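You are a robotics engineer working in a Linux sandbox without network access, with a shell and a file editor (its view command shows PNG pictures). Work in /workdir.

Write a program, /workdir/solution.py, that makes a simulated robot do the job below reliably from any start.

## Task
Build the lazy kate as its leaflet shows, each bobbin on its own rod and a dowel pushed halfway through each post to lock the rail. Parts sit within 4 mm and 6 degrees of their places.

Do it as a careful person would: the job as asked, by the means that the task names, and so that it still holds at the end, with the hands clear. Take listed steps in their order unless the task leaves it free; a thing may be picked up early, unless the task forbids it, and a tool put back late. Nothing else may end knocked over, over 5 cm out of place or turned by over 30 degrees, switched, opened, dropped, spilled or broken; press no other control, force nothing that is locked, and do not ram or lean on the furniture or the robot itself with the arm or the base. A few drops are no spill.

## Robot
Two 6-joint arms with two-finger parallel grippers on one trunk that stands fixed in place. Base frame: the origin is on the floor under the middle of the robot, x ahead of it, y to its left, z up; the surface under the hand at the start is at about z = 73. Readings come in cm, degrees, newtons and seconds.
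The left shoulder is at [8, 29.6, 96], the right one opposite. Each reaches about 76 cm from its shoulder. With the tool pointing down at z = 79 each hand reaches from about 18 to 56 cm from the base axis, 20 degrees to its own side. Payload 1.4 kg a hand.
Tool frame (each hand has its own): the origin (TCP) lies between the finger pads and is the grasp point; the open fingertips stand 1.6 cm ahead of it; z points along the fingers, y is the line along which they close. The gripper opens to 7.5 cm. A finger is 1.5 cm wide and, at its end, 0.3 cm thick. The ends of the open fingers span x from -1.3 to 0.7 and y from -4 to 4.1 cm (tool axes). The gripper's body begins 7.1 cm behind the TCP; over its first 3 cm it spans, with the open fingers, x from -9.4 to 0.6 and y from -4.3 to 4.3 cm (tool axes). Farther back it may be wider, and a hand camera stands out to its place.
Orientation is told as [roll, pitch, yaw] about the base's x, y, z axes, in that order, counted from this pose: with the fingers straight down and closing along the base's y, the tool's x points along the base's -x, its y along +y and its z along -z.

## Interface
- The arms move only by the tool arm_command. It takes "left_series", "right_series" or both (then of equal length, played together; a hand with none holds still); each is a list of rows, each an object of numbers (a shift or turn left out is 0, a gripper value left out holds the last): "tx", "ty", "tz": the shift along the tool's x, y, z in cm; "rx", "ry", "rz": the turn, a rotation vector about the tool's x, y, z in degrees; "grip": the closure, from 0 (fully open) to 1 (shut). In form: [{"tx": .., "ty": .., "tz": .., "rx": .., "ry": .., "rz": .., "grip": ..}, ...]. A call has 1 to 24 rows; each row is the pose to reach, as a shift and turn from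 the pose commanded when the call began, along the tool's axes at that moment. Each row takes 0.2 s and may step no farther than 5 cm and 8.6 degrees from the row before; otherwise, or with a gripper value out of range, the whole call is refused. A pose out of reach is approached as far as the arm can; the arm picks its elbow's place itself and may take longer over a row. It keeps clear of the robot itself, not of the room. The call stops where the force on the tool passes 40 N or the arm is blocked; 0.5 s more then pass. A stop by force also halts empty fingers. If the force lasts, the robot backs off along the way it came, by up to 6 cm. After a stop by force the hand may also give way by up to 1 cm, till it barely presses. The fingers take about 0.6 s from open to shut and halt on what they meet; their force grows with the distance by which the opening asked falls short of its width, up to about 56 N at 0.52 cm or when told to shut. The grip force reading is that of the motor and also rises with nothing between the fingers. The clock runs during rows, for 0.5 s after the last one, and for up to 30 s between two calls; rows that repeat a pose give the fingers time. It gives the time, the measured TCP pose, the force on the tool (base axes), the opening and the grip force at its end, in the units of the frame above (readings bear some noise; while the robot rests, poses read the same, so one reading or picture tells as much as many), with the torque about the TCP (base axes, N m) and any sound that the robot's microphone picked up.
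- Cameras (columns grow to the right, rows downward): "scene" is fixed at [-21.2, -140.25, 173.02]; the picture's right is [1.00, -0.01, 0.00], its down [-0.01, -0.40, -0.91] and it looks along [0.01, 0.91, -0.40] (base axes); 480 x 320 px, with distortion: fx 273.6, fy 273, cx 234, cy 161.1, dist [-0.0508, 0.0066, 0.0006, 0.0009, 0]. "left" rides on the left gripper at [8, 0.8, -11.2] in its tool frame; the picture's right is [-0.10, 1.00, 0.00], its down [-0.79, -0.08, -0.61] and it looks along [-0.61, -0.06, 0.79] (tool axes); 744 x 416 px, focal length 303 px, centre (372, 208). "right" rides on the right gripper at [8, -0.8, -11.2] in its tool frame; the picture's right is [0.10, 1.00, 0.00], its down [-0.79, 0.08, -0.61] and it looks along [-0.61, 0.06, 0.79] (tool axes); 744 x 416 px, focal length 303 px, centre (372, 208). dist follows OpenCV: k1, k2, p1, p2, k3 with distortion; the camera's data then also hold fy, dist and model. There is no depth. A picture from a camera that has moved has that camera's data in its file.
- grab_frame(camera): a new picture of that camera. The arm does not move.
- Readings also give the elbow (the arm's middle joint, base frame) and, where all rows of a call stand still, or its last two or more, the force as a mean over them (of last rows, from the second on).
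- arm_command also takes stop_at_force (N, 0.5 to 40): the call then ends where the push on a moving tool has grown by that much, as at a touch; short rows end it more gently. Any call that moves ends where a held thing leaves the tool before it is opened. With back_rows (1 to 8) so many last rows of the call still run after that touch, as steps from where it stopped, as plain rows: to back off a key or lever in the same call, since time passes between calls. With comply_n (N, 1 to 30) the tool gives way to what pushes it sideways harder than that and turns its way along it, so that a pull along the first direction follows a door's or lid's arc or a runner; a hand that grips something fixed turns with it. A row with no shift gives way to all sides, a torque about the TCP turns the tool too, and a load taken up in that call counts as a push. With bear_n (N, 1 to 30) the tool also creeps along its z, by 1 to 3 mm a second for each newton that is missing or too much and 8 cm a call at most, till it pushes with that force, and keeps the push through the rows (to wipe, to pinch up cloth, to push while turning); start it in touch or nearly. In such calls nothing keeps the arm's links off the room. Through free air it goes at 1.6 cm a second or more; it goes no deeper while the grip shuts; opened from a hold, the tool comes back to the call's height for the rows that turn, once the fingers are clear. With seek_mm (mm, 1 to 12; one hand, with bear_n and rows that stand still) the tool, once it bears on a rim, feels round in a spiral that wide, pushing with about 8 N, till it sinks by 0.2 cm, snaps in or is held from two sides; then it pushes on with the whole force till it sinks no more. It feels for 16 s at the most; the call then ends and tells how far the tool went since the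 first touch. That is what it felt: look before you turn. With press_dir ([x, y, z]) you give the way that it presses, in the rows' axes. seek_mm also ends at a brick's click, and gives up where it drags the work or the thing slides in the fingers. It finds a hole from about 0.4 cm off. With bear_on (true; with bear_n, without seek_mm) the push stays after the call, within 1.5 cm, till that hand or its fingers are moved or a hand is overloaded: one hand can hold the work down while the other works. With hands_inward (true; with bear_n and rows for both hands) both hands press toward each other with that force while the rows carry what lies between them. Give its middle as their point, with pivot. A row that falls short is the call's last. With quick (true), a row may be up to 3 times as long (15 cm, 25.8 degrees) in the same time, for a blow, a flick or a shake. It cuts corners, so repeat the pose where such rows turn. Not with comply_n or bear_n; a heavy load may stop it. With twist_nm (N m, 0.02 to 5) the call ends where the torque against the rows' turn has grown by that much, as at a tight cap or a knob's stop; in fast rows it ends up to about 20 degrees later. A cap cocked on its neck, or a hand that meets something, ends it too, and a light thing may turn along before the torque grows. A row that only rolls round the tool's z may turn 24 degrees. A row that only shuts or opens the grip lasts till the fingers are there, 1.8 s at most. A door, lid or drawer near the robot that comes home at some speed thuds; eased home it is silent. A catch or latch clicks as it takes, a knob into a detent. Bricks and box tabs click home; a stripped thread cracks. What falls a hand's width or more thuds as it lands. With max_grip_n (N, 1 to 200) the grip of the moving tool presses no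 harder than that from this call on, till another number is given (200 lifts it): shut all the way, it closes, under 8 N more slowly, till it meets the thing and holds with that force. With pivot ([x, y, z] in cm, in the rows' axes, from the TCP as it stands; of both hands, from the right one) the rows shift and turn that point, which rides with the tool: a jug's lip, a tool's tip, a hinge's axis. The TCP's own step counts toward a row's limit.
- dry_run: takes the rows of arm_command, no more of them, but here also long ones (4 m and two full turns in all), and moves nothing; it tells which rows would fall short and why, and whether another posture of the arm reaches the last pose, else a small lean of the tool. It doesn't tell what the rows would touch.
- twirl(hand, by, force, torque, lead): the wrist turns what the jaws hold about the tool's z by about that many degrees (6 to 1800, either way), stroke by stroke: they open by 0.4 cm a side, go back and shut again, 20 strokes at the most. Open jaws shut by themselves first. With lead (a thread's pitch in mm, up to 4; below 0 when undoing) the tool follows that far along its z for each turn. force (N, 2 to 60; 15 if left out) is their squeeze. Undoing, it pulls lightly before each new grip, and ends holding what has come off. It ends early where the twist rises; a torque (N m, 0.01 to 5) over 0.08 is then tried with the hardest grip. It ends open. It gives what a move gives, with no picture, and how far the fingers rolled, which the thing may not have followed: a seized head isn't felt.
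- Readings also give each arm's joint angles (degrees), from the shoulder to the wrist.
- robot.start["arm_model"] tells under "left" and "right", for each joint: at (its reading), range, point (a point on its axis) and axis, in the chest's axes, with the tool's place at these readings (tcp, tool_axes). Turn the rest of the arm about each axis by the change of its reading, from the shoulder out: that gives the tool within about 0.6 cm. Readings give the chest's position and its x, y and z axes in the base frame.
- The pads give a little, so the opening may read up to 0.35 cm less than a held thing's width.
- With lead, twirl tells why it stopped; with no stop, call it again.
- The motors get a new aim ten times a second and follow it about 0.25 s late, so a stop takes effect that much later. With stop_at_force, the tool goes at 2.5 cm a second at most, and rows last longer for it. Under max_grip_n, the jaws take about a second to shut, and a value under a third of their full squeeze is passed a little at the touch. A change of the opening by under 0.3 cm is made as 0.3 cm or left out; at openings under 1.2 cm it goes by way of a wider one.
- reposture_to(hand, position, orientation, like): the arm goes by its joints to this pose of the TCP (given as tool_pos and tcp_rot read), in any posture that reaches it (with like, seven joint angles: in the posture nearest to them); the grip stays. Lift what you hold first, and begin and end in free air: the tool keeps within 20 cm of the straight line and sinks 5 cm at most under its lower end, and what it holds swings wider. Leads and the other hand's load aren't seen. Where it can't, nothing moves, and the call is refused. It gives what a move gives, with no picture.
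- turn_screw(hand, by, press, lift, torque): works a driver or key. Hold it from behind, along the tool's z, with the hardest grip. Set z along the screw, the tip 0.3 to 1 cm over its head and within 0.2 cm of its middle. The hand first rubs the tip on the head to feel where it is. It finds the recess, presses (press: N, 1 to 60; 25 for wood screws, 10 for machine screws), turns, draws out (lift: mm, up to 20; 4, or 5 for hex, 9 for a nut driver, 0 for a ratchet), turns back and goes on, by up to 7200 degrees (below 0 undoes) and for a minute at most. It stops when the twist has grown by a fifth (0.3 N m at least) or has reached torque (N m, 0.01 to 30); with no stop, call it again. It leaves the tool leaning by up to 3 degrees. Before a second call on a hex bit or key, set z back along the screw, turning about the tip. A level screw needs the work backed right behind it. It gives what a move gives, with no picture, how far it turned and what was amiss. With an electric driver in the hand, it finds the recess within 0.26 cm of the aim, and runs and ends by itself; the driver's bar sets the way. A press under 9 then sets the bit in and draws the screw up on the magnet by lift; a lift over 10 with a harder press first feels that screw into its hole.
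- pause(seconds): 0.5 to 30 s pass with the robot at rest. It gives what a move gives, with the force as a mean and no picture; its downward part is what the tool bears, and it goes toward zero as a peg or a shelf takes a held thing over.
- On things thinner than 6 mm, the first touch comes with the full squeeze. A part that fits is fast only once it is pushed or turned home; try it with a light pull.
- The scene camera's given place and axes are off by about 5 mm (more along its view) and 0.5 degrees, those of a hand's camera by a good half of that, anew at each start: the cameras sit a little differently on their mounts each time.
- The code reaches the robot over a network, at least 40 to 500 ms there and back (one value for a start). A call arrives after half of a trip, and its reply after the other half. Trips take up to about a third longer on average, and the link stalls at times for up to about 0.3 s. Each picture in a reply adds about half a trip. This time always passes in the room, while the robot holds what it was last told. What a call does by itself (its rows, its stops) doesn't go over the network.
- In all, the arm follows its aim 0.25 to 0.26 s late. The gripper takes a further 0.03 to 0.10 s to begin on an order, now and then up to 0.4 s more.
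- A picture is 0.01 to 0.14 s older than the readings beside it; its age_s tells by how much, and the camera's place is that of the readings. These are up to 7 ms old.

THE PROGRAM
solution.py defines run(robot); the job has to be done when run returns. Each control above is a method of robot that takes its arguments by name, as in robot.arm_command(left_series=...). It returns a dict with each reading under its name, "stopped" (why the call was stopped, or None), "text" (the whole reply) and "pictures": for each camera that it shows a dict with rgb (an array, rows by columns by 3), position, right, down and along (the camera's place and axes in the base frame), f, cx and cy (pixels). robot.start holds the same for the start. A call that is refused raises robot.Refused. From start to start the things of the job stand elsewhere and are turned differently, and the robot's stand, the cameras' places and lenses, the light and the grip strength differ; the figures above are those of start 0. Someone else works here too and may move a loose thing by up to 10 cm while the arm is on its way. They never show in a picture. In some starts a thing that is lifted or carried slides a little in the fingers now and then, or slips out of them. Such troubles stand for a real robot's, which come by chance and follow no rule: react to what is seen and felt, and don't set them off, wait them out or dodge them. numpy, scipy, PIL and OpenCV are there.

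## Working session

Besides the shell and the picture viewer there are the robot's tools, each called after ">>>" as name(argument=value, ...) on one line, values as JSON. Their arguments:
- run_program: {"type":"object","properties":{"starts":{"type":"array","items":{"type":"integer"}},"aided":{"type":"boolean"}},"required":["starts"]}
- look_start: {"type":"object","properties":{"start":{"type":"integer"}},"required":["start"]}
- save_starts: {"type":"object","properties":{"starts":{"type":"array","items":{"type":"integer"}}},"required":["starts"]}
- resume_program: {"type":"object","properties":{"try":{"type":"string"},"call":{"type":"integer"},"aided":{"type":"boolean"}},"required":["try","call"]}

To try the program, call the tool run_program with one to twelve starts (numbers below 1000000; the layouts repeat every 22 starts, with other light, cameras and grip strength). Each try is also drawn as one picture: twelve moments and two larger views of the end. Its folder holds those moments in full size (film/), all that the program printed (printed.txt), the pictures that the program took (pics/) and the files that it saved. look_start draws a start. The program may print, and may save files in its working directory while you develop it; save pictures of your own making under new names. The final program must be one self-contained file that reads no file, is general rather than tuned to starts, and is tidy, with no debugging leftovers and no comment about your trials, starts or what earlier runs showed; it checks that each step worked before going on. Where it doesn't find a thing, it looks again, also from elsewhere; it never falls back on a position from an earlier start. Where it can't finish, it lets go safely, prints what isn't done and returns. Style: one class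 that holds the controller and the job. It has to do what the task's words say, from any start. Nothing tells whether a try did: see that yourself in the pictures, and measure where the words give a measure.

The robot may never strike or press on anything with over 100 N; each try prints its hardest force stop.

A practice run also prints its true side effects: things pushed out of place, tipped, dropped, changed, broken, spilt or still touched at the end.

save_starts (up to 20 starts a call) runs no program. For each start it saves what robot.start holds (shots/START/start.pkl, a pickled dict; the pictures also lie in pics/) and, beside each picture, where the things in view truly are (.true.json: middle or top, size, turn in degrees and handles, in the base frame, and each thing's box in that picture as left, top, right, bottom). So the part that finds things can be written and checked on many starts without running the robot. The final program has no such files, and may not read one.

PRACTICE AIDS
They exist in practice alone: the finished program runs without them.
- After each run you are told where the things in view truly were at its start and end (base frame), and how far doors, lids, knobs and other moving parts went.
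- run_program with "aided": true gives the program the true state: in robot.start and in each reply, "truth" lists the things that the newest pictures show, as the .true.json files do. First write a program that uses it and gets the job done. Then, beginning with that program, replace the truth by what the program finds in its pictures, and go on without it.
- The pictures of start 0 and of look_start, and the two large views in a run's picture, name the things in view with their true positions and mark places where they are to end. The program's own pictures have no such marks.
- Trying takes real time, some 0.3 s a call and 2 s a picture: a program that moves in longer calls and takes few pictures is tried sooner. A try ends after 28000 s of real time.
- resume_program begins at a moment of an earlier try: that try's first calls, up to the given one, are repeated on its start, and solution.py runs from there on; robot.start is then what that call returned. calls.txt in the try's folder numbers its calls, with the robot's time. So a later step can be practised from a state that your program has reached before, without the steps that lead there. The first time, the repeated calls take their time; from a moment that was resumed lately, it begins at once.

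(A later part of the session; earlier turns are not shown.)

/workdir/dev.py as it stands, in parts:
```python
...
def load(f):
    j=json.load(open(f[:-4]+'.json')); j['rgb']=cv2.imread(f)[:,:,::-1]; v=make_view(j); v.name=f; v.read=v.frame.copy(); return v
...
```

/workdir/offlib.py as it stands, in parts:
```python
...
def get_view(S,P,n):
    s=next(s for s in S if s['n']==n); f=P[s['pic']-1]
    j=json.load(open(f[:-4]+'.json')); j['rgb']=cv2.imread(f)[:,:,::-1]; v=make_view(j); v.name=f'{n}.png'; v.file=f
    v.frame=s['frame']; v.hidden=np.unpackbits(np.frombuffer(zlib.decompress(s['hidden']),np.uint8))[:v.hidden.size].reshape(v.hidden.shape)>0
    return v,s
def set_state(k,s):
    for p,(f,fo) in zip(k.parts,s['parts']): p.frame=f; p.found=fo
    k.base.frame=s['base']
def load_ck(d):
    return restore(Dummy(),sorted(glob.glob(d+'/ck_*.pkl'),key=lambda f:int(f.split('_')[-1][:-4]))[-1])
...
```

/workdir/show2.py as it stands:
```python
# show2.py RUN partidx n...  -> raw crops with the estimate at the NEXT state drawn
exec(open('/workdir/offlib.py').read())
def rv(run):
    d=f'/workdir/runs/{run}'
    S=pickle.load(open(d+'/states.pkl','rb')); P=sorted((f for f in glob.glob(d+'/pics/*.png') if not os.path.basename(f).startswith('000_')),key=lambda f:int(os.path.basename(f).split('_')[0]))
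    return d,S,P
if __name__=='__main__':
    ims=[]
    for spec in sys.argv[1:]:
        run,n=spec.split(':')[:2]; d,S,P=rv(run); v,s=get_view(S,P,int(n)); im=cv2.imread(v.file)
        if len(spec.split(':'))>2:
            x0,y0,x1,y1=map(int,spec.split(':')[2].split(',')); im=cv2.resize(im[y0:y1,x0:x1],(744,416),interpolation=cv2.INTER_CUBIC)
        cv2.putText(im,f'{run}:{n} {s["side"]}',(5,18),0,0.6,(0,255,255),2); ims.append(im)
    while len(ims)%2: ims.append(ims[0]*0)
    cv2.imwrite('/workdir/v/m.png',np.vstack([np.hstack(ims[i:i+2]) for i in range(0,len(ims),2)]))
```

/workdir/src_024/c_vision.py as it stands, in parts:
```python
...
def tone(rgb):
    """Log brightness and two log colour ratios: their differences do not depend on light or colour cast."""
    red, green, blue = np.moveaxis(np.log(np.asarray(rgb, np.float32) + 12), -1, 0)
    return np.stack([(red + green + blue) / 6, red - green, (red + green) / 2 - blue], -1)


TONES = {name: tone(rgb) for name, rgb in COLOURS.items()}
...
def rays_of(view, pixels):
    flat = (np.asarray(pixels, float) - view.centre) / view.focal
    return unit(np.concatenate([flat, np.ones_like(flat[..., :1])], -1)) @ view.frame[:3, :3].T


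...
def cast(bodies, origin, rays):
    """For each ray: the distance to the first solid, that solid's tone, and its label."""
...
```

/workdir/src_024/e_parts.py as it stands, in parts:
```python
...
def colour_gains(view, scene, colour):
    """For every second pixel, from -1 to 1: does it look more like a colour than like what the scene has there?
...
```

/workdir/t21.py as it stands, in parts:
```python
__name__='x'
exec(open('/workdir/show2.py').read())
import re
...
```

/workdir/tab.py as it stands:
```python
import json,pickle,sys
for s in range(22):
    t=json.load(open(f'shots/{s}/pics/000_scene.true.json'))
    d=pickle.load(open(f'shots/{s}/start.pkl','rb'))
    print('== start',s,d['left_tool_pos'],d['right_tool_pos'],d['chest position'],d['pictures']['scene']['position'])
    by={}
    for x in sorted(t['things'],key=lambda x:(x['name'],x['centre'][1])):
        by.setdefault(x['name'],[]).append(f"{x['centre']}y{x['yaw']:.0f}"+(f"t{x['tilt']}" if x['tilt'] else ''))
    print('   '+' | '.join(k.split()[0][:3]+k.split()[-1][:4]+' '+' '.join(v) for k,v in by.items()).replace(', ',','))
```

```bash
cd /workdir && grep -nE "slipped|thud" runs/024_start11/notes.txt | cut -c1-250 | head; echo; for r in 13 17; do grep -E "STEP|TROUBLE|STOP|thud|GRIP F" runs/024_start$r/notes.txt | cut -c1-190; echo; done
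```

```text
622:[265] t=411.3 left n=23  tool=[-0.55 22.77 19.15] F=[-1.5, -0.3, -1.1] gap=2.6 STOP stopped in row 11 (left hand): the held thing left the tool; the commanded pose is now the measured one heard: thud | stopped in row 11 (left hand): the held thin
623:[265] TROUBLE the washer slipped from the left hand

[6] STEP post ck_6.pkl t=7.4 cpu=1
[63] TROUBLE the yellow bobbin was not found
[105] TROUBLE the yellow bobbin was not found
[179] STEP post ck_179.pkl t=329.1 cpu=25
[209] STEP rod ck_209.pkl t=372.9 cpu=31
[230] t=410.6 left n=14 {'stop_at_force': 12} tool=[ 1.4  -7.34  9.36] F=[-1.5, 1.4, 1.7] gap=0.67 STOP stopped in row 14 (left hand): the force on the tool changed by as much as was asked; 
[233] t=414.3 left n=6 {'bear_n': 12, 'seek_mm': 4} tool=[ 1.52 -7.52  7.63] F=[-4.2, 4.1, 4.4] gap=0.67 STOP stopped in row 6 (left hand): it sank and bears again, or is held from two sides
[242] STEP rod ck_242.pkl t=420.6 cpu=36
[271] STEP rod ck_271.pkl t=460.1 cpu=40
[294] t=497.0 left n=14 {'stop_at_force': 12} tool=[1.43 6.95 9.19] F=[0.4, 0.2, 0.2] gap=0.68 STOP stopped in row 14 (left hand): the force on the tool changed by as much as was asked; the 
[306] STEP washer ck_306.pkl t=523.4 cpu=45
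[338] STEP washer ck_338.pkl t=568.8 cpu=51
[372] STEP washer ck_372.pkl t=620.0 cpu=56
[407] STEP yellow bobbin ck_407.pkl t=670.8 cpu=62
[436] TROUBLE the yellow bobbin does not go in
[465] STEP blue bobbin ck_465.pkl t=770.9 cpu=73
[498] STEP red bobbin ck_498.pkl t=821.0 cpu=80
[533] STEP rail ck_533.pkl t=879.9 cpu=87
[567] STEP dowel ck_567.pkl t=931.3 cpu=94
[689] STEP dowel ck_689.pkl t=1105.6 cpu=111
[785] STEP peg ck_785.pkl t=1253.2 cpu=123
[808] t=1294.8 left n=14 {'stop_at_force': 12} tool=[-3.75 10.04  5.91] F=[-0.6, 0.4, -1.0] gap=2.07 STOP stopped in row 12 (left hand): the force on the tool changed by as much as was asked
[811] t=1300.1 left n=6 {'bear_n': 12, 'seek_mm': 4} tool=[-3.76  9.89  4.34] F=[-1.3, -0.3, 3.0] gap=2.05 STOP stopped in row 6 (left hand): the force on the tool passed its limit at 47 N (
[823] STEP guide ck_823.pkl t=1310.5 cpu=129
[857] STEP inspection ck_857.pkl t=1366.0 cpu=135

[6] STEP post ck_6.pkl t=7.6 cpu=1
[50] STEP post ck_50.pkl t=67.4 cpu=11
[80] STEP rod ck_80.pkl t=110.2 cpu=17
[110] STEP rod ck_110.pkl t=152.5 cpu=21
[139] STEP rod ck_139.pkl t=190.3 cpu=25
[168] STEP washer ck_168.pkl t=230.1 cpu=29
[204] STEP washer ck_204.pkl t=283.0 cpu=35
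[237] STEP washer ck_237.pkl t=330.7 cpu=40
[261] t=370.3 left n=14 {'stop_at_force': 12} tool=[ 1.52  7.07 16.44] F=[-3.8, 1.4, 0.3] gap=3.94 STOP stopped in row 14 (left hand): the force on the tool changed by as much as was asked; 
[264] TROUBLE the washer does not go in
[295] STEP yellow bobbin ck_295.pkl t=423.9 cpu=51
[332] STEP blue bobbin ck_332.pkl t=483.5 cpu=62
[368] STEP red bobbin ck_368.pkl t=538.5 cpu=72
[403] STEP rail ck_403.pkl t=595.4 cpu=79
[438] STEP dowel ck_438.pkl t=643.6 cpu=87
[525] STEP dowel ck_525.pkl t=764.4 cpu=99
[583] STEP peg ck_583.pkl t=854.7 cpu=106
[606] t=894.9 right n=14 {'stop_at_force': 12} tool=[-3.92  9.68  6.42] F=[-1.5, 0.0, 2.9] gap=2.07 STOP stopped in row 13 (right hand): the force on the tool changed by as much as was asked
[609] t=902.4 right n=6 {'bear_n': 12, 'seek_mm': 4} tool=[-3.78  9.67  4.98] F=[-2.5, -5.0, 2.0] gap=2.07 STOP stopped in row 6 (right hand): it sank and bears again, or is held from two si
[618] t=913.4 right n=23 {'stop_at_force': 12} tool=[-3.58 10.01  5.08] F=[-3.0, -2.4, 3.1] gap=2.07 STOP stopped in row 17 (right hand): the force on the tool changed by as much as was aske
[621] t=916.1 right n=6 {'bear_n': 27} tool=[-3.06 10.17  4.95] F=[-6.1, -3.2, 5.2] gap=2.07 STOP stopped in row 6 (right hand): the force on the tool passed its limit at 40 N (the readings 
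[634] STEP guide ck_634.pkl t=936.1 cpu=114
[668] STEP inspection ck_668.pkl t=987.0 cpu=120
```

```bash
cd /workdir && awk -F'[][]' '$2>=6 && $2<=30' runs/024_start13/notes.txt | grep -vE "detect (rail|peg|red|blue)" | cut -c1-170; grep -E "detect yellow" runs/024_start13/notes.txt | awk '$5>0.5' | cut -c1-150 | head -40; python tab.py 2>/dev/null | grep -A8 -E "^13" | cut -c1-300 | head -12
```

```text
[6] mount right True [ 0.15  0.16 -0.72 -0.13  0.1   0.07]
[6] kit 0.8984126984126984 (0, 0, 0)
[6] anchor right 0.9 315 [-0.44  0.65  0.27 -0.47 -0.11 -0.76]
[6] STEP post ck_6.pkl t=7.4 cpu=1
[6] route right 0 0.0 2
[7] t=10.0 right n=7  tool=[-11.05 -32.84  26.37] F=[-0.2, 0.1, 0.1] gap=7.5 
[8] anchor right 0.9 332 [ 0.2   0.1   0.    0.75 -0.45  0.33]
[8] detect yellow bobbin 0.03 129 -75.7 False [  3.91 -34.17   4.98] [ 1.44 -0.48  0.12]
[8] route right 0 0.0 2
[9] t=13.0 right n=6  tool=[  1.5  -28.47  21.96] F=[-3.9, -0.9, -1.6] gap=7.5 
[10] anchor right 0.99 257 [ 0.13 -0.16  0.19  0.09 -0.45  0.04]
[10] route right 0 0.0 2
[11] t=16.1 right n=10  tool=[-21.86 -15.5   18.36] F=[1.0, 1.4, 0.9] gap=7.5 
[12] anchor right 0.93 385 [ 0.01  0.08 -0.02 -0.41 -0.22  0.16]
[12] detect yellow bobbin 0.0 82 -49.3 False [  4.96 -29.97   4.99] [-0.03 -0.04  0.  ]
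[12] detect yellow bobbin 0.31 72 -23.9 False [-11.93 -58.65   2.03] [1.72 0.47 5.5 ]
[12] route left 0 0.0 2
[13] t=20.0 left n=8  tool=[-15.27  10.8   14.35] F=[-0.1, 0.7, 1.0] gap=7.5 
[14] anchor left 0.91 320 [-0.7   0.29 -0.61 -0.01  0.07  0.05]
[15] anchor right 0.92 369 [ 0.01  0.03  0.01 -0.04  0.01 -0.01]
[15] route right 0 0.0 2
[16] t=23.8 right n=9  tool=[-11.28 -14.59  14.81] F=[0.9, 0.7, 0.6] gap=7.5 
[17] anchor right 0.88 206 [ 0.04  0.   -0.   -0.1   0.12 -0.05]
[17] route right 0 -0.0 2
[18] t=28.7 right n=18  tool=[  6.52 -30.34  17.16] F=[-3.7, 1.0, -0.6] gap=7.5 
[19] anchor right 0.99 290 [-0.01  0.06  0.03  0.03 -0.12 -0.04]
[19] detect yellow bobbin 0.0 80 -48.0 False [  5. -30.   5.] [0. 0. 0.]
[19] route right 0 0.0 2
[20] t=31.6 right n=9  tool=[  8.24 -42.67  15.03] F=[-5.0, 1.9, -0.3] gap=7.5 
[21] anchor right 0.65 144 [-0.17 -0.15 -0.12  0.03  0.04  0.29]
[21] detect yellow bobbin 0.0 111 -66.8 False [  5.06 -29.43   5.04] [-0.12  0.06 -0.01]
[21] route right 0 0.0 2
[22] t=35.3 right n=13  tool=[ -4.79 -63.33  21.02] F=[1.0, -2.3, 0.3] gap=7.5 
[23] anchor right 0.85 122 [-0.18  0.07 -0.03  0.24  0.13 -0.32]
[23] detect yellow bobbin 0.12 67 -33.1 False [  1.51 -29.1    4.92] [ 0.35 -0.49  0.74]
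[23] route right 0 0.0 2
[24] t=38.5 right n=11  tool=[-10.45 -57.35  17.74] F=[3.3, -3.0, -0.1] gap=7.5 
[25] anchor right 1.0 57 [ 0.08 -0.02 -0.01 -0.08  0.12  0.08]
[25] detect yellow bobbin 0.0 0 -0.0 False [  5. -30.   5.] [0. 0. 0.]
[25] route left 0 0.0 2
[26] t=42.1 left n=13  tool=[-0.29  6.1  15.4 ] F=[-1.3, 0.4, 1.0] gap=7.5 
[27] anchor left 0.93 257 [ 0.44  0.33  0.02  0.15 -1.47  0.44]
[27] detect yellow bobbin 0.03 34 -20.0 False [  5.38 -29.92   5.01] [-0.4   0.02 -0.06]
[27] route right 0 0.0 2
[28] t=45.7 right n=13  tool=[  4.91 -23.08  18.42] F=[-1.6, -0.8, 1.3] gap=7.5 
[29] anchor right 0.98 112 [0.01 0.02 0.03 0.04 0.1  0.18]
[29] detect yellow bobbin 0.01 97 -57.3 False [  4.93 -29.82   4.99] [-0.04 -0.04 -0.01]
[29] route left 0 0.0 2
[30] t=49.6 left n=14  tool=[-3.89 16.97 14.03] F=[3.8, -2.3, -0.6] gap=7.5 
[50] detect yellow bobbin 0.84 100 22.6 True [-12.29 -50.68   2.04] [ 0.9  -0.2  -1.39]
[50] detect yellow bobbin 0.82 101 21.1 True [-12.29 -50.68   2.04] [ 0.83 -0.2   8.58]
[53] detect yellow bobbin 0.87 180 48.4 False [-12.34 -50.49   1.67] [-0.37  0.08 -0.59]
[55] detect yellow bobbin 0.74 134 17.1 True [-12.48 -50.98   1.71] [-0.95  0.19 -0.09]
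[55] detect yellow bobbin 0.75 134 18.1 True [-12.48 -50.99   1.71] [ -0.95   0.19 -11.47]
[55] detect yellow bobbin 0.74 136 17.9 True [-12.47 -50.99   1.73] [ -0.97   0.18 -21.49]
[57] detect yellow bobbin 0.85 162 39.1 False [-12.35 -50.52   1.65] [ 1.09 -0.23 -0.21]
[63] detect yellow bobbin 0.59 71 -1.8 False [-12.41 -50.7    1.8 ] [-0.78  0.17 -0.69]
[65] detect yellow bobbin 0.9 110 32.2 False [-12.36 -50.51   1.71] [-0.52  0.11 -0.82]
[71] detect yellow bobbin 0.7 114 10.7 False [-12.38 -50.49   1.87] [-0.56  0.12 -0.68]
[75] detect yellow bobbin 0.61 104 0.4 True [-12.24 -50.73   1.65] [ 0.13 -0.03 -0.27]
[77] detect yellow bobbin 0.84 164 38.1 False [-12.35 -50.52   1.66] [ 1.01 -0.21  0.03]
[78] detect yellow bobbin 0.83 163 35.7 False [-12.35 -50.53   1.65] [ 0.98 -0.21  0.03]
[87] detect yellow bobbin 0.63 135 3.2 False [-12.33 -50.61   1.78] [-0.55  0.11  0.29]
[89] detect yellow bobbin 0.65 116 5.1 False [-11.91 -50.71   2.18] [-0.2   0.04  0.  ]
[91] detect yellow bobbin 0.82 101 21.5 False [-12.34 -50.56   1.66] [ 0.56 -0.11 -0.08]
[107] detect yellow bobbin 0.86 111 27.9 False [-12.38 -50.49   1.75] [-0.3   0.07 -0.37]
[113] detect yellow bobbin 0.69 112 9.2 False [-12.37 -50.49   1.85] [-0.4   0.09 -0.34]
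[117] detect yellow bobbin 0.57 76 -5.9 False [-12.11 -50.73   1.92] [-2.15  0.34  2.87]
[120] detect yellow bobbin 0.8 10 1.7 False [-13.07 -50.8    1.9 ] [ 0.21 -0.05 -0.54]
[122] detect yellow bobbin 0.9 118 34.1 False [-12.4  -50.93   1.93] [-0.69  0.15 -0.25]
[124] detect yellow bobbin 0.59 34 -1.2 False [-12.64 -50.68   1.86] [-0.53  0.13 -3.19]
[137] detect yellow bobbin 0.52 27 -3.9 False [-12.77 -50.59   1.83] [-1.09  0.3  -3.99]
[141] detect yellow bobbin 0.66 86 4.2 False [-12.42 -50.6    1.82] [-0.78  0.17 -0.69]
[149] detect yellow bobbin 0.87 163 42.4 True [-12.42 -50.58   1.78] [-0.5   0.1  -0.23]
[149] detect yellow bobbin 0.85 163 39.4 True [-12.42 -50.58   1.78] [-0.51  0.11  8.03]
[149] detect yellow bobbin 0.85 163 40.4 True [-12.42 -50.58   1.78] [-0.5   0.1  -1.98]
[149] detect yellow bobbin 0.85 163 40.4 True [-12.42 -50.58   1.78] [-0.5   0.1  -1.98]
[149] detect yellow bobbin 0.86 163 41.4 True [-12.42 -50.57   1.78] [ -0.5    0.1  -11.96]
```

```bash
cd /workdir && W=260 ./lg 024_start17 "bear_n" | awk -F'[][]' '$2>=583 && $2<=634'; W=260 ./lg 024_start13 "bear_n" | awk -F'[][]' '$2>=795 && $2<=823'
```

```text
[583] CONFIRM dowel True height=-0.16 aside=0.16 angle=0.44 rise=0.00 est [ 1.45 12.69 15.18] true [ 1.4 12.8 15.2] tilt 23 axial 0.03
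[583] STEP peg ck_583.pkl t=854.7 cpu=106
[583] PLAN peg right 6.8 grip [ 0.78 -0.    4.15] toolz [-0.11 -0.49 -0.86] drop 0.0 stop None
[590] miss [0.05 0.13 0.08]
[593] PLAN peg right 3.9 grip [0.69 0.01 4.2 ] toolz [-0.11 -0.51 -0.85] drop 0.0 stop None
[599] OFF height=4.69 aside=0.47 angle=0.52 rise=0.00 est [-3.57 10.45  7.83] true [-3.7 10.4  7.8] tilt 3 | host est [ 0.01 -0.01  1.19] true [0.  0.  1.2] tilt 0 doubt [0.01 0.01 0.  ]
[602] OFF height=3.26 aside=0.21 angle=0.42 rise=0.00 est [-3.63  9.86  6.39] true [-3.7  9.8  6.3] tilt 2 | host est [0.01 0.   1.18] true [0.  0.  1.2] tilt 0 doubt [0.   0.01 0.  ]
[605] OFF height=2.18 aside=0.13 angle=0.58 rise=0.00 est [-3.52  9.9   5.32] true [-3.5  9.9  5.3] tilt 2 | host est [0.01 0.01 1.18] true [0.  0.  1.2] tilt 0 doubt [0.   0.01 0.  ]
[605] ERR [-0.11  0.04  0.  ]
[606] t=894.9 right n=14 {'stop_at_force': 12} tool=[-3.92  9.68  6.42] F=[-1.5, 0.0, 2.9] gap=2.07 STOP stopped in row 13 (right hand): the force on the tool changed by as much as was asked; the commanded pose now lies on the row's line, as far along as the t
[608] OFF height=1.56 aside=0.06 angle=0.26 rise=0.00 est [-3.41 10.03  4.7 ] true [-3.5 10.   4.6] tilt 3 | host est [0.02 0.03 1.19] true [0.  0.  1.2] tilt 0 doubt [0.   0.01 0.  ]
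[609] t=902.4 right n=6 {'bear_n': 12, 'seek_mm': 4} tool=[-3.78  9.67  4.98] F=[-2.5, -5.0, 2.0] gap=2.07 STOP stopped in row 6 (right hand): it sank and bears again, or is held from two sides; the commanded pose is now the measured one the right tool went si
[611] OFF height=0.14 aside=0.25 angle=6.07 rise=0.00 est [-3.25 10.17  3.29] true [-3.4 10.   3.2] tilt 2 | host est [0.02 0.06 1.19] true [0.  0.  1.2] tilt 0 doubt [0.   0.02 0.  ]
[614] OFF height=0.19 aside=0.33 angle=1.14 rise=0.00 est [-3.23 10.3   3.34] true [-3.4 10.1  3.2] tilt 3 | host est [0.03 0.06 1.19] true [0.  0.  1.2] tilt 0 doubt [0.   0.02 0.  ]
[615] t=908.5 right n=6 {'bear_n': 13} tool=[-3.5   9.87  4.77] F=[-9.5, -9.5, 14.8] gap=2.07 
[617] OFF height=0.21 aside=0.48 angle=2.18 rise=0.00 est [-3.1  10.39  3.36] true [-3.3 10.1  3.2] tilt 3 | host est [0.03 0.07 1.19] true [0.1 0.  1.2] tilt 0 doubt [0.   0.02 0.  ]
[618] t=913.4 right n=23 {'stop_at_force': 12} tool=[-3.58 10.01  5.08] F=[-3.0, -2.4, 3.1] gap=2.07 STOP stopped in row 17 (right hand): the force on the tool changed by as much as was asked; the commanded pose now lies on the row's line, as far along as the 
[620] OFF height=0.23 aside=0.41 angle=1.68 rise=0.00 est [-3.15 10.37  3.38] true [-3.3 10.1  3.2] tilt 4 | host est [0.03 0.07 1.19] true [0.1 0.  1.2] tilt 0 doubt [0.   0.02 0.  ]
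[621] t=916.1 right n=6 {'bear_n': 27} tool=[-3.06 10.17  4.95] F=[-6.1, -3.2, 5.2] gap=2.07 STOP stopped in row 6 (right hand): the force on the tool passed its limit at 40 N (the readings are from after the stop); the commanded pose is now the measured one s
[623] OFF height=0.30 aside=0.90 angle=4.98 rise=0.00 est [-2.72 10.62  3.44] true [-3.2 10.3  3.3] tilt 11 | host est [0.03 0.08 1.19] true [0.1 0.1 1.2] tilt 0 doubt [0.   0.02 0.  ]
[626] OFF height=0.41 aside=0.76 angle=1.84 rise=0.00 est [-2.88 10.59  3.55] true [-3.2 10.2  3.3] tilt 10 | host est [0.03 0.08 1.19] true [0.1 0.1 1.2] tilt 0 doubt [0.   0.02 0.  ]
[634] CONFIRM peg True height=0.09 aside=0.09 angle=1.35 rise=0.00 est [-3.52 10.03  3.23] true [-3.5 10.   3.1] tilt 0 axial 0.01
[634] STEP guide ck_634.pkl t=936.1 cpu=114
[634] PLAN guide right 8.9 grip [0.  0.  5.5] toolz [ 0.77  0.   -0.64] drop 0.0 stop None
[796] PLAN peg left 4.1 grip [-0.24  0.39  3.57] toolz [ 0.54 -0.67 -0.5 ] drop 0.0 stop None
[801] OFF height=4.07 aside=0.31 angle=1.32 rise=0.00 est [-3.84 10.02  7.22] true [-3.7 10.1  7.2] tilt 1 | host est [-0.01 -0.07  1.2 ] doubt [-0.02 -0.01  0.  ]
[804] OFF height=3.58 aside=0.16 angle=0.47 rise=0.00 est [-3.56  9.75  6.72] true [-3.4  9.8  6.7] tilt 1 | host est [-0.01 -0.07  1.19] doubt [-0.02 -0.01  0.  ]
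[807] OFF height=2.13 aside=0.07 angle=0.33 rise=0.00 est [-3.48  9.95  5.28] true [-3.3 10.   5.2] tilt 1 | host est [-0.01 -0.06  1.19] doubt [-0.02 -0.01  0.  ]
[807] ERR [ 0.02 -0.07  0.  ]
[808] t=1294.8 left n=14 {'stop_at_force': 12} tool=[-3.75 10.04  5.91] F=[-0.6, 0.4, -1.0] gap=2.07 STOP stopped in row 12 (left hand): the force on the tool changed by as much as was asked; the commanded pose now lies on the row's line, as far along as the t
[810] OFF height=1.53 aside=0.06 angle=0.41 rise=0.00 est [-3.49  9.94  4.68] true [-3.4 10.   4.6] tilt 1 | host est [-0.01 -0.07  1.19] doubt [-0.02 -0.01  0.  ]
[811] t=1300.1 left n=6 {'bear_n': 12, 'seek_mm': 4} tool=[-3.76  9.89  4.34] F=[-1.3, -0.3, 3.0] gap=2.05 STOP stopped in row 6 (left hand): the force on the tool passed its limit at 47 N (the readings are from after the stop); the commanded pose is now the m
[813] OFF height=0.05 aside=0.17 angle=5.18 rise=0.00 est [-3.38  9.86  3.2 ] true [-3.5 10.   3.2] tilt 3 | host est [-0.01 -0.07  1.2 ] doubt [-0.02 -0.01  0.  ]
[816] OFF height=0.28 aside=0.15 angle=0.26 rise=0.00 est [-3.39  9.88  3.42] true [-3.3 10.   3.4] tilt 7 | host est [-0.   -0.07  1.19] doubt [-0.02 -0.01  0.  ]
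[817] t=1306.2 left n=6 {'bear_n': 13} tool=[-3.41  9.99  4.27] F=[-12.1, 0.4, 11.6] gap=2.05 stops so far: 1, the hardest at 47 N
[819] OFF height=0.05 aside=0.37 angle=1.20 rise=0.00 est [-3.15  9.97  3.19] true [-3.3  9.9  3.2] tilt 6 | host est [-0.01 -0.07  1.19] doubt [-0.02 -0.01  0.  ]
[823] CONFIRM peg True height=0.06 aside=0.10 angle=0.42 rise=0.00 est [-3.53  9.84  3.21] true [-3.4  9.9  3.1] tilt 0 axial 0.02
[823] STEP guide ck_823.pkl t=1310.5 cpu=129
[823] PLAN guide right 9.3 grip [0.  0.  5.5] toolz [ 0.77  0.   -0.64] drop 0.0 stop None
```

```bash
cd /workdir && cat > t23.py <<'E'
exec(open('/workdir/show2.py').read().split("if __name__")[0])
run=sys.argv[1]; i=int(sys.argv[2]); ims=[]
d,S,P=rv(run); k=load_ck(d)
for n in sys.argv[3:]:
    v,s=get_view(S,P,int(n)); set_state(k,s); p=k.parts[i]; p.found=False
    g,op=colour_gains(v,k.scene,p.colour)
    im=cv2.imread(v.file); gi=cv2.resize(np.dstack([np.clip(-g,0,1)*120,np.clip(g,0,1)*255,np.clip(g,0,1)*255]).astype(np.uint8),(744,416))
    cv2.putText(im,n,(5,18),0,0.6,(0,255,255),2); ims.append(np.hstack([im,gi]))
cv2.imwrite('v/m.png',np.vstack(ims))
E
python t23.py 024_start13 8 53 65 149
```

```text
(no output)
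```

View /workdir/v/m.png

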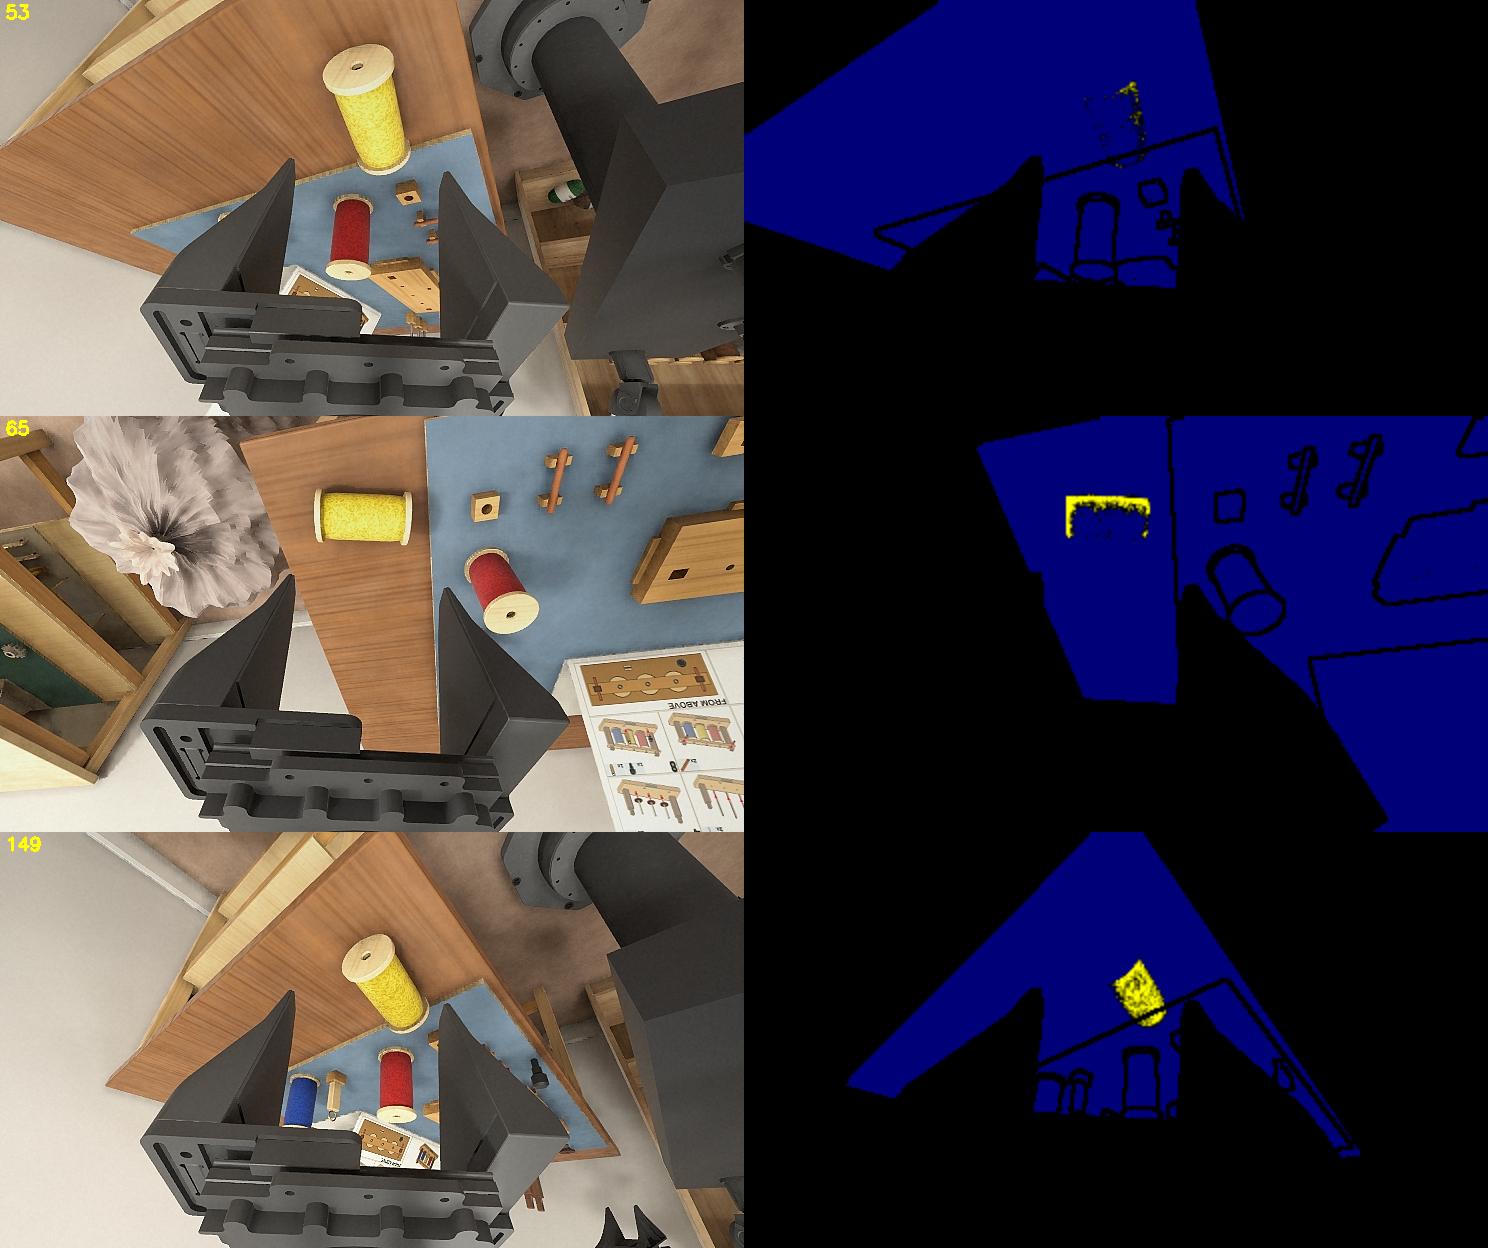

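```bash
cd /workdir && cat > t24.py <<'E'
# collect tones on seated / known parts across runs, with the light estimate
exec(open('/workdir/show2.py').read().split("if __name__")[0])
out={}
for d0 in sorted(glob.glob('runs/02[34]_*')):
    run=os.path.basename(d0); d,S,P=rv(run); k=load_ck(d)
    for s in S[::9]:
        v,s=get_view(S,P,s['n']); set_state(k,s); scene=k.scene
        tones,hidden=v.tone[::4,::4],v.hidden[::4,::4]; rgb=v.rgb[::4,::4]
        px=4*np.indices(hidden.shape)[::-1].reshape(2,-1).T
        exp=cast(scene,v.frame[:3,3],rays_of(v,px))[1].reshape(tones.shape)
        m=np.all(exp==TONES['mat'],-1)&~hidden
        if m.sum()<200: continue
        light=np.median((tones-exp)[m],0); matrgb=np.median(rgb[m],0)
        for c in ('yellow','red','blue','walnut','leather','cherry','maple','black','pine','table'):
            mm=cv2.erode((np.all(exp==TONES[c],-1)&~hidden).astype(np.uint8),np.ones((3,3)))>0
            if mm.sum()>8: out.setdefault(c,[]).append((run,s['n'],light,matrgb,np.median(rgb[mm],0),np.median(tones[mm],0),mm.sum()))
pickle.dump(out,open('v/tones.pkl','wb'))
E
time python t24.py; python - <<'E'
import pickle,numpy as np
np.set_printoptions(precision=2,suppress=True,linewidth=200)
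o=pickle.load(open('/workdir/v/tones.pkl','rb'))
for c,L in o.items():
    T=np.array([e[5]-e[2]*(0,1,1) for e in L]); R=np.array([e[4] for e in L]); li=np.array([e[2] for e in L])
    print(c,len(L))
    q=np.percentile(T[:,0],[2,15,35,65,85,95,100])
    for a,b in zip(q,q[1:]):
        m=(T[:,0]>=a)&(T[:,0]<=b); print('   rgb',np.median(R[m],0),'tone',np.median(T[m],0),'sd',T[m].std(0),'light',np.median(li[m],0))
E
```

```text
pine 805
   rgb [136.  97.  54.] tone [2.32 0.28 0.59] sd [0.04 0.02 0.06] light [-0.08  0.03  0.06]
   rgb [162. 117.  66.] tone [2.4  0.27 0.6 ] sd [0.02 0.02 0.04] light [-0.06  0.03  0.06]
   rgb [185. 135.  79.] tone [2.46 0.26 0.58] sd [0.02 0.02 0.06] light [-0.04  0.04  0.08]
   rgb [208. 153.  90.] tone [2.52 0.25 0.58] sd [0.01 0.02 0.06] light [-0.02  0.03  0.07]
   rgb [227.5 169.   98.5] tone [2.56 0.25 0.58] sd [0.01 0.03 0.08] light [-0.01  0.03  0.07]
   rgb [240. 179. 113.] tone [2.6  0.23 0.54] sd [0.02 0.03 0.07] light [0.01 0.02 0.05]
table 790
   rgb [124.  84.  55.] tone [2.28 0.33 0.47] sd [0.02 0.02 0.04] light [-0.1   0.03  0.06]
   rgb [143.  97.  65.] tone [2.35 0.32 0.45] sd [0.02 0.02 0.05] light [-0.06  0.04  0.07]
   rgb [156. 110.  77.] tone [2.4  0.29 0.42] sd [0.02 0.03 0.05] light [-0.04  0.03  0.05]
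   rgb [175. 127.  88.] tone [2.46 0.28 0.41] sd [0.01 0.04 0.07] light [-0.    0.03  0.06]
   rgb [196. 141. 101.] tone [2.51 0.25 0.38] sd [0.01 0.04 0.07] light [0.03 0.04 0.08]
   rgb [209.   158.75 121.75] tone [2.57 0.2  0.29] sd [0.03 0.05 0.07] light [0.01 0.06 0.09]
blue 407
   rgb [17.   25.   46.25] tone [ 1.85 -0.23 -0.62] sd [0.06 0.06 0.12] light [-0.07  0.03  0.05]
   rgb [22. 31. 59.] tone [ 1.93 -0.27 -0.7 ] sd [0.02 0.05 0.08] light [-0.05  0.04  0.07]
   rgb [29.  39.5 77. ] tone [ 2.02 -0.27 -0.72] sd [0.04 0.06 0.11] light [-0.03  0.04  0.06]
   rgb [ 39.  54. 100.] tone [ 2.14 -0.26 -0.72] sd [0.02 0.07 0.27] light [0.01 0.03 0.04]
   rgb [ 49.    65.   119.25] tone [ 2.22 -0.25 -0.71] sd [0.02 0.09 0.32] light [0.04 0.03 0.08]
   rgb [ 55.  72. 137.] tone [ 2.26 -0.26 -0.71] sd [0.09 0.26 0.36] light [0.01 0.03 0.07]
walnut 702
   rgb [56. 35. 21.] tone [1.93 0.33 0.45] sd [0.02 0.03 0.06] light [-0.07  0.04  0.07]
   rgb [67.   41.25 26.  ] tone [2.   0.34 0.47] sd [0.02 0.07 0.05] light [-0.05  0.04  0.08]
   rgb [79. 50. 31.] tone [2.07 0.36 0.5 ] sd [0.02 0.03 0.05] light [-0.04  0.03  0.07]
   rgb [91.   58.   37.75] tone [2.13 0.36 0.5 ] sd [0.02 0.03 0.06] light [-0.01  0.03  0.06]
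   rgb [103.5  67.   44. ] tone [2.19 0.35 0.47] sd [0.02 0.03 0.05] light [-0.02  0.03  0.08]
   rgb [117.5  88.   60.5] tone [2.31 0.28 0.45] sd [0.09 0.12 0.18] light [-0.03  0.01  0.01]
maple 501
   rgb [121.5   93.25  59.5 ] tone [2.3  0.18 0.42] sd [0.06 0.05 0.09] light [-0.06  0.04  0.07]
   rgb [154. 123.  83.] tone [2.43 0.16 0.38] sd [0.03 0.04 0.07] light [-0.03  0.03  0.07]
   rgb [195. 162. 112.] tone [2.55 0.15 0.36] sd [0.04 0.03 0.06] light [-0.02  0.03  0.06]
   rgb [234. 205. 151.] tone [2.66 0.1  0.3 ] sd [0.03 0.05 0.06] light [-0.03  0.04  0.08]
   rgb [254.  241.  181.5] tone [2.73 0.01 0.2 ] sd [0.01 0.03 0.04] light [-0.01  0.04  0.08]
   rgb [255.   253.75 210.25] tone [ 2.76 -0.03  0.1 ] sd [0.01 0.03 0.06] light [-0.    0.03  0.07]
yellow 413
   rgb [101.  73.   6.] tone [2.01 0.26 1.58] sd [0.04 0.18 0.19] light [-0.06  0.04  0.08]
   rgb [118.  89.  10.] tone [2.1  0.23 1.54] sd [0.03 0.03 0.07] light [-0.06  0.03  0.06]
   rgb [142.  108.5  16. ] tone [2.19 0.2  1.5 ] sd [0.03 0.09 0.11] light [-0.03  0.03  0.06]
   rgb [171.5 135.   24. ] tone [2.29 0.19 1.47] sd [0.03 0.11 0.17] light [-0.01  0.03  0.07]
   rgb [189.5 156.   31. ] tone [2.36 0.16 1.41] sd [0.01 0.02 0.12] light [-0.    0.01  0.04]
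   rgb [221.  179.   40.5] tone [2.45 0.16 1.41] sd [0.04 0.05 0.37] light [0.01 0.04 0.08]
leather 160
   rgb [41.5 26.  20. ] tone [1.85 0.28 0.29] sd [0.04 0.02 0.02] light [-0.03  0.04  0.07]
   rgb [57.5  39.   29.25] tone [1.98 0.29 0.3 ] sd [0.03 0.02 0.03] light [-0.06  0.03  0.07]
   rgb [73. 49. 39.] tone [2.08 0.3  0.3 ] sd [0.03 0.02 0.03] light [-0.06  0.04  0.08]
   rgb [90.   62.25 50.  ] tone [2.18 0.31 0.31] sd [0.02 0.01 0.02] light [-0.04  0.03  0.04]
   rgb [105.    70.75  56.  ] tone [2.23 0.31 0.31] sd [0.01 0.01 0.02] light [-0.02  0.04  0.08]
   rgb [114.5  78.5  61.5] tone [2.26 0.31 0.31] sd [0.02 0.01 0.01] light [-0.01  0.02  0.06]
red 353
   rgb [78.  14.5 10. ] tone [1.82 1.19 0.71] sd [0.04 0.05 0.04] light [-0.07  0.04  0.07]
   rgb [90. 19. 15.] tone [1.89 1.17 0.67] sd [0.02 0.05 0.04] light [-0.08  0.04  0.08]
   rgb [108.  25.  20.] tone [1.97 1.15 0.67] sd [0.03 0.05 0.04] light [-0.03  0.04  0.08]
   rgb [131.  33.  28.] tone [2.07 1.14 0.64] sd [0.03 0.08 0.04] light [-0.01  0.01  0.04]
   rgb [151.  42.  37.] tone [2.16 1.05 0.61] sd [0.04 0.18 0.07] light [-0.01  0.02  0.05]
   rgb [196.5   79.5   72.75] tone [2.4  0.85 0.46] sd [0.07 0.39 0.21] light [-0.    0.03  0.06]
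black 150
   rgb [29. 25. 21.] tone [1.8  0.07 0.08] sd [0.02 0.03 0.05] light [-0.1   0.04  0.08]
   rgb [35.   30.   25.25] tone [1.87 0.07 0.08] sd [0.02 0.03 0.04] light [-0.05  0.04  0.08]
   rgb [40.25 34.75 30.5 ] tone [1.92 0.04 0.06] sd [0.02 0.04 0.06] light [-0.05  0.04  0.08]
   rgb [47.75 43.   38.5 ] tone [2.01 0.02 0.03] sd [0.02 0.03 0.05] light [-0.02  0.04  0.08]
   rgb [59. 57. 52.] tone [2.12 0.01 0.01] sd [0.03 0.02 0.02] light [0.02 0.04 0.08]
   rgb [78. 71. 62.] tone [2.21 0.02 0.03] sd [0.08 0.02 0.07] light [0.   0.04 0.08]
cherry 69
   rgb [97. 51. 27.] tone [2.08 0.5  0.66] sd [0.04 0.03 0.06] light [-0.05  0.05  0.08]
   rgb [138.   80.5  46. ] tone [2.29 0.51 0.68] sd [0.07 0.02 0.03] light [-0.04  0.04  0.09]
   rgb [173.  98.  60.] tone [2.36 0.48 0.64] sd [0.03 0.03 0.05] light [-0.06  0.03  0.04]
   rgb [202. 120.  73.] tone [2.45 0.47 0.66] sd [0.02 0.02 0.06] light [-0.03  0.02  0.03]
   rgb [209.  132.   89.5] tone [2.5  0.42 0.51] sd [0.01 0.1  0.1 ] light [-0.01  0.02  0.03]
   rgb [222.25 144.    97.5 ] tone [2.53 0.39 0.5 ] sd [0.04 0.03 0.05] light [0.01 0.01 0.06]
real	0m24.029s
user	0m23.081s
sys	0m0.487s
```

```bash
cd /workdir && python - <<'E'
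exec(open('/workdir/show2.py').read().split("if __name__")[0])
d,S,P=rv('024_start13'); k=load_ck(d)
for n,(x,y) in ((53,(375,125)),(65,(363,105)),(149,(392,160))):
    v,s=get_view(S,P,n); set_state(k,s); k.parts[8].found=False
    r=v.rgb[y-10:y+10,x-10:x+10].reshape(-1,3); print(n,np.percentile(r,[10,50,90],axis=0).tolist(),tone(np.median(r,0)))
    tones,hidden=v.tone[::4,::4],v.hidden[::4,::4]; px=4*np.indices(hidden.shape)[::-1].reshape(2,-1).T
    exp=cast(k.scene,v.frame[:3,3],rays_of(v,px))[1].reshape(tones.shape); m=np.all(exp==TONES['mat'],-1)&~hidden
    print('light',np.median((tones-exp)[m],0),m.sum(),TONES['yellow'])
E
```

```text
53 [[220.0, 211.0, 81.0], [231.0, 227.0, 104.5], [236.0, 233.0, 120.0]] [2.62 0.02 0.73]
light [-0.02  0.01  0.04] 963 [2.34 0.17 1.48]
65 [[222.0, 213.0, 79.0], [233.0, 228.0, 100.0], [238.0, 235.0, 116.0]] [2.62 0.02 0.77]
light [-0.04  0.01  0.03] 3489 [2.34 0.17 1.48]
149 [[210.0, 183.0, 36.0], [233.0, 209.0, 61.0], [244.10000000000002, 222.0, 73.0]] [2.53 0.1  1.16]
light [-0.01  0.01  0.04] 784 [2.34 0.17 1.48]
```

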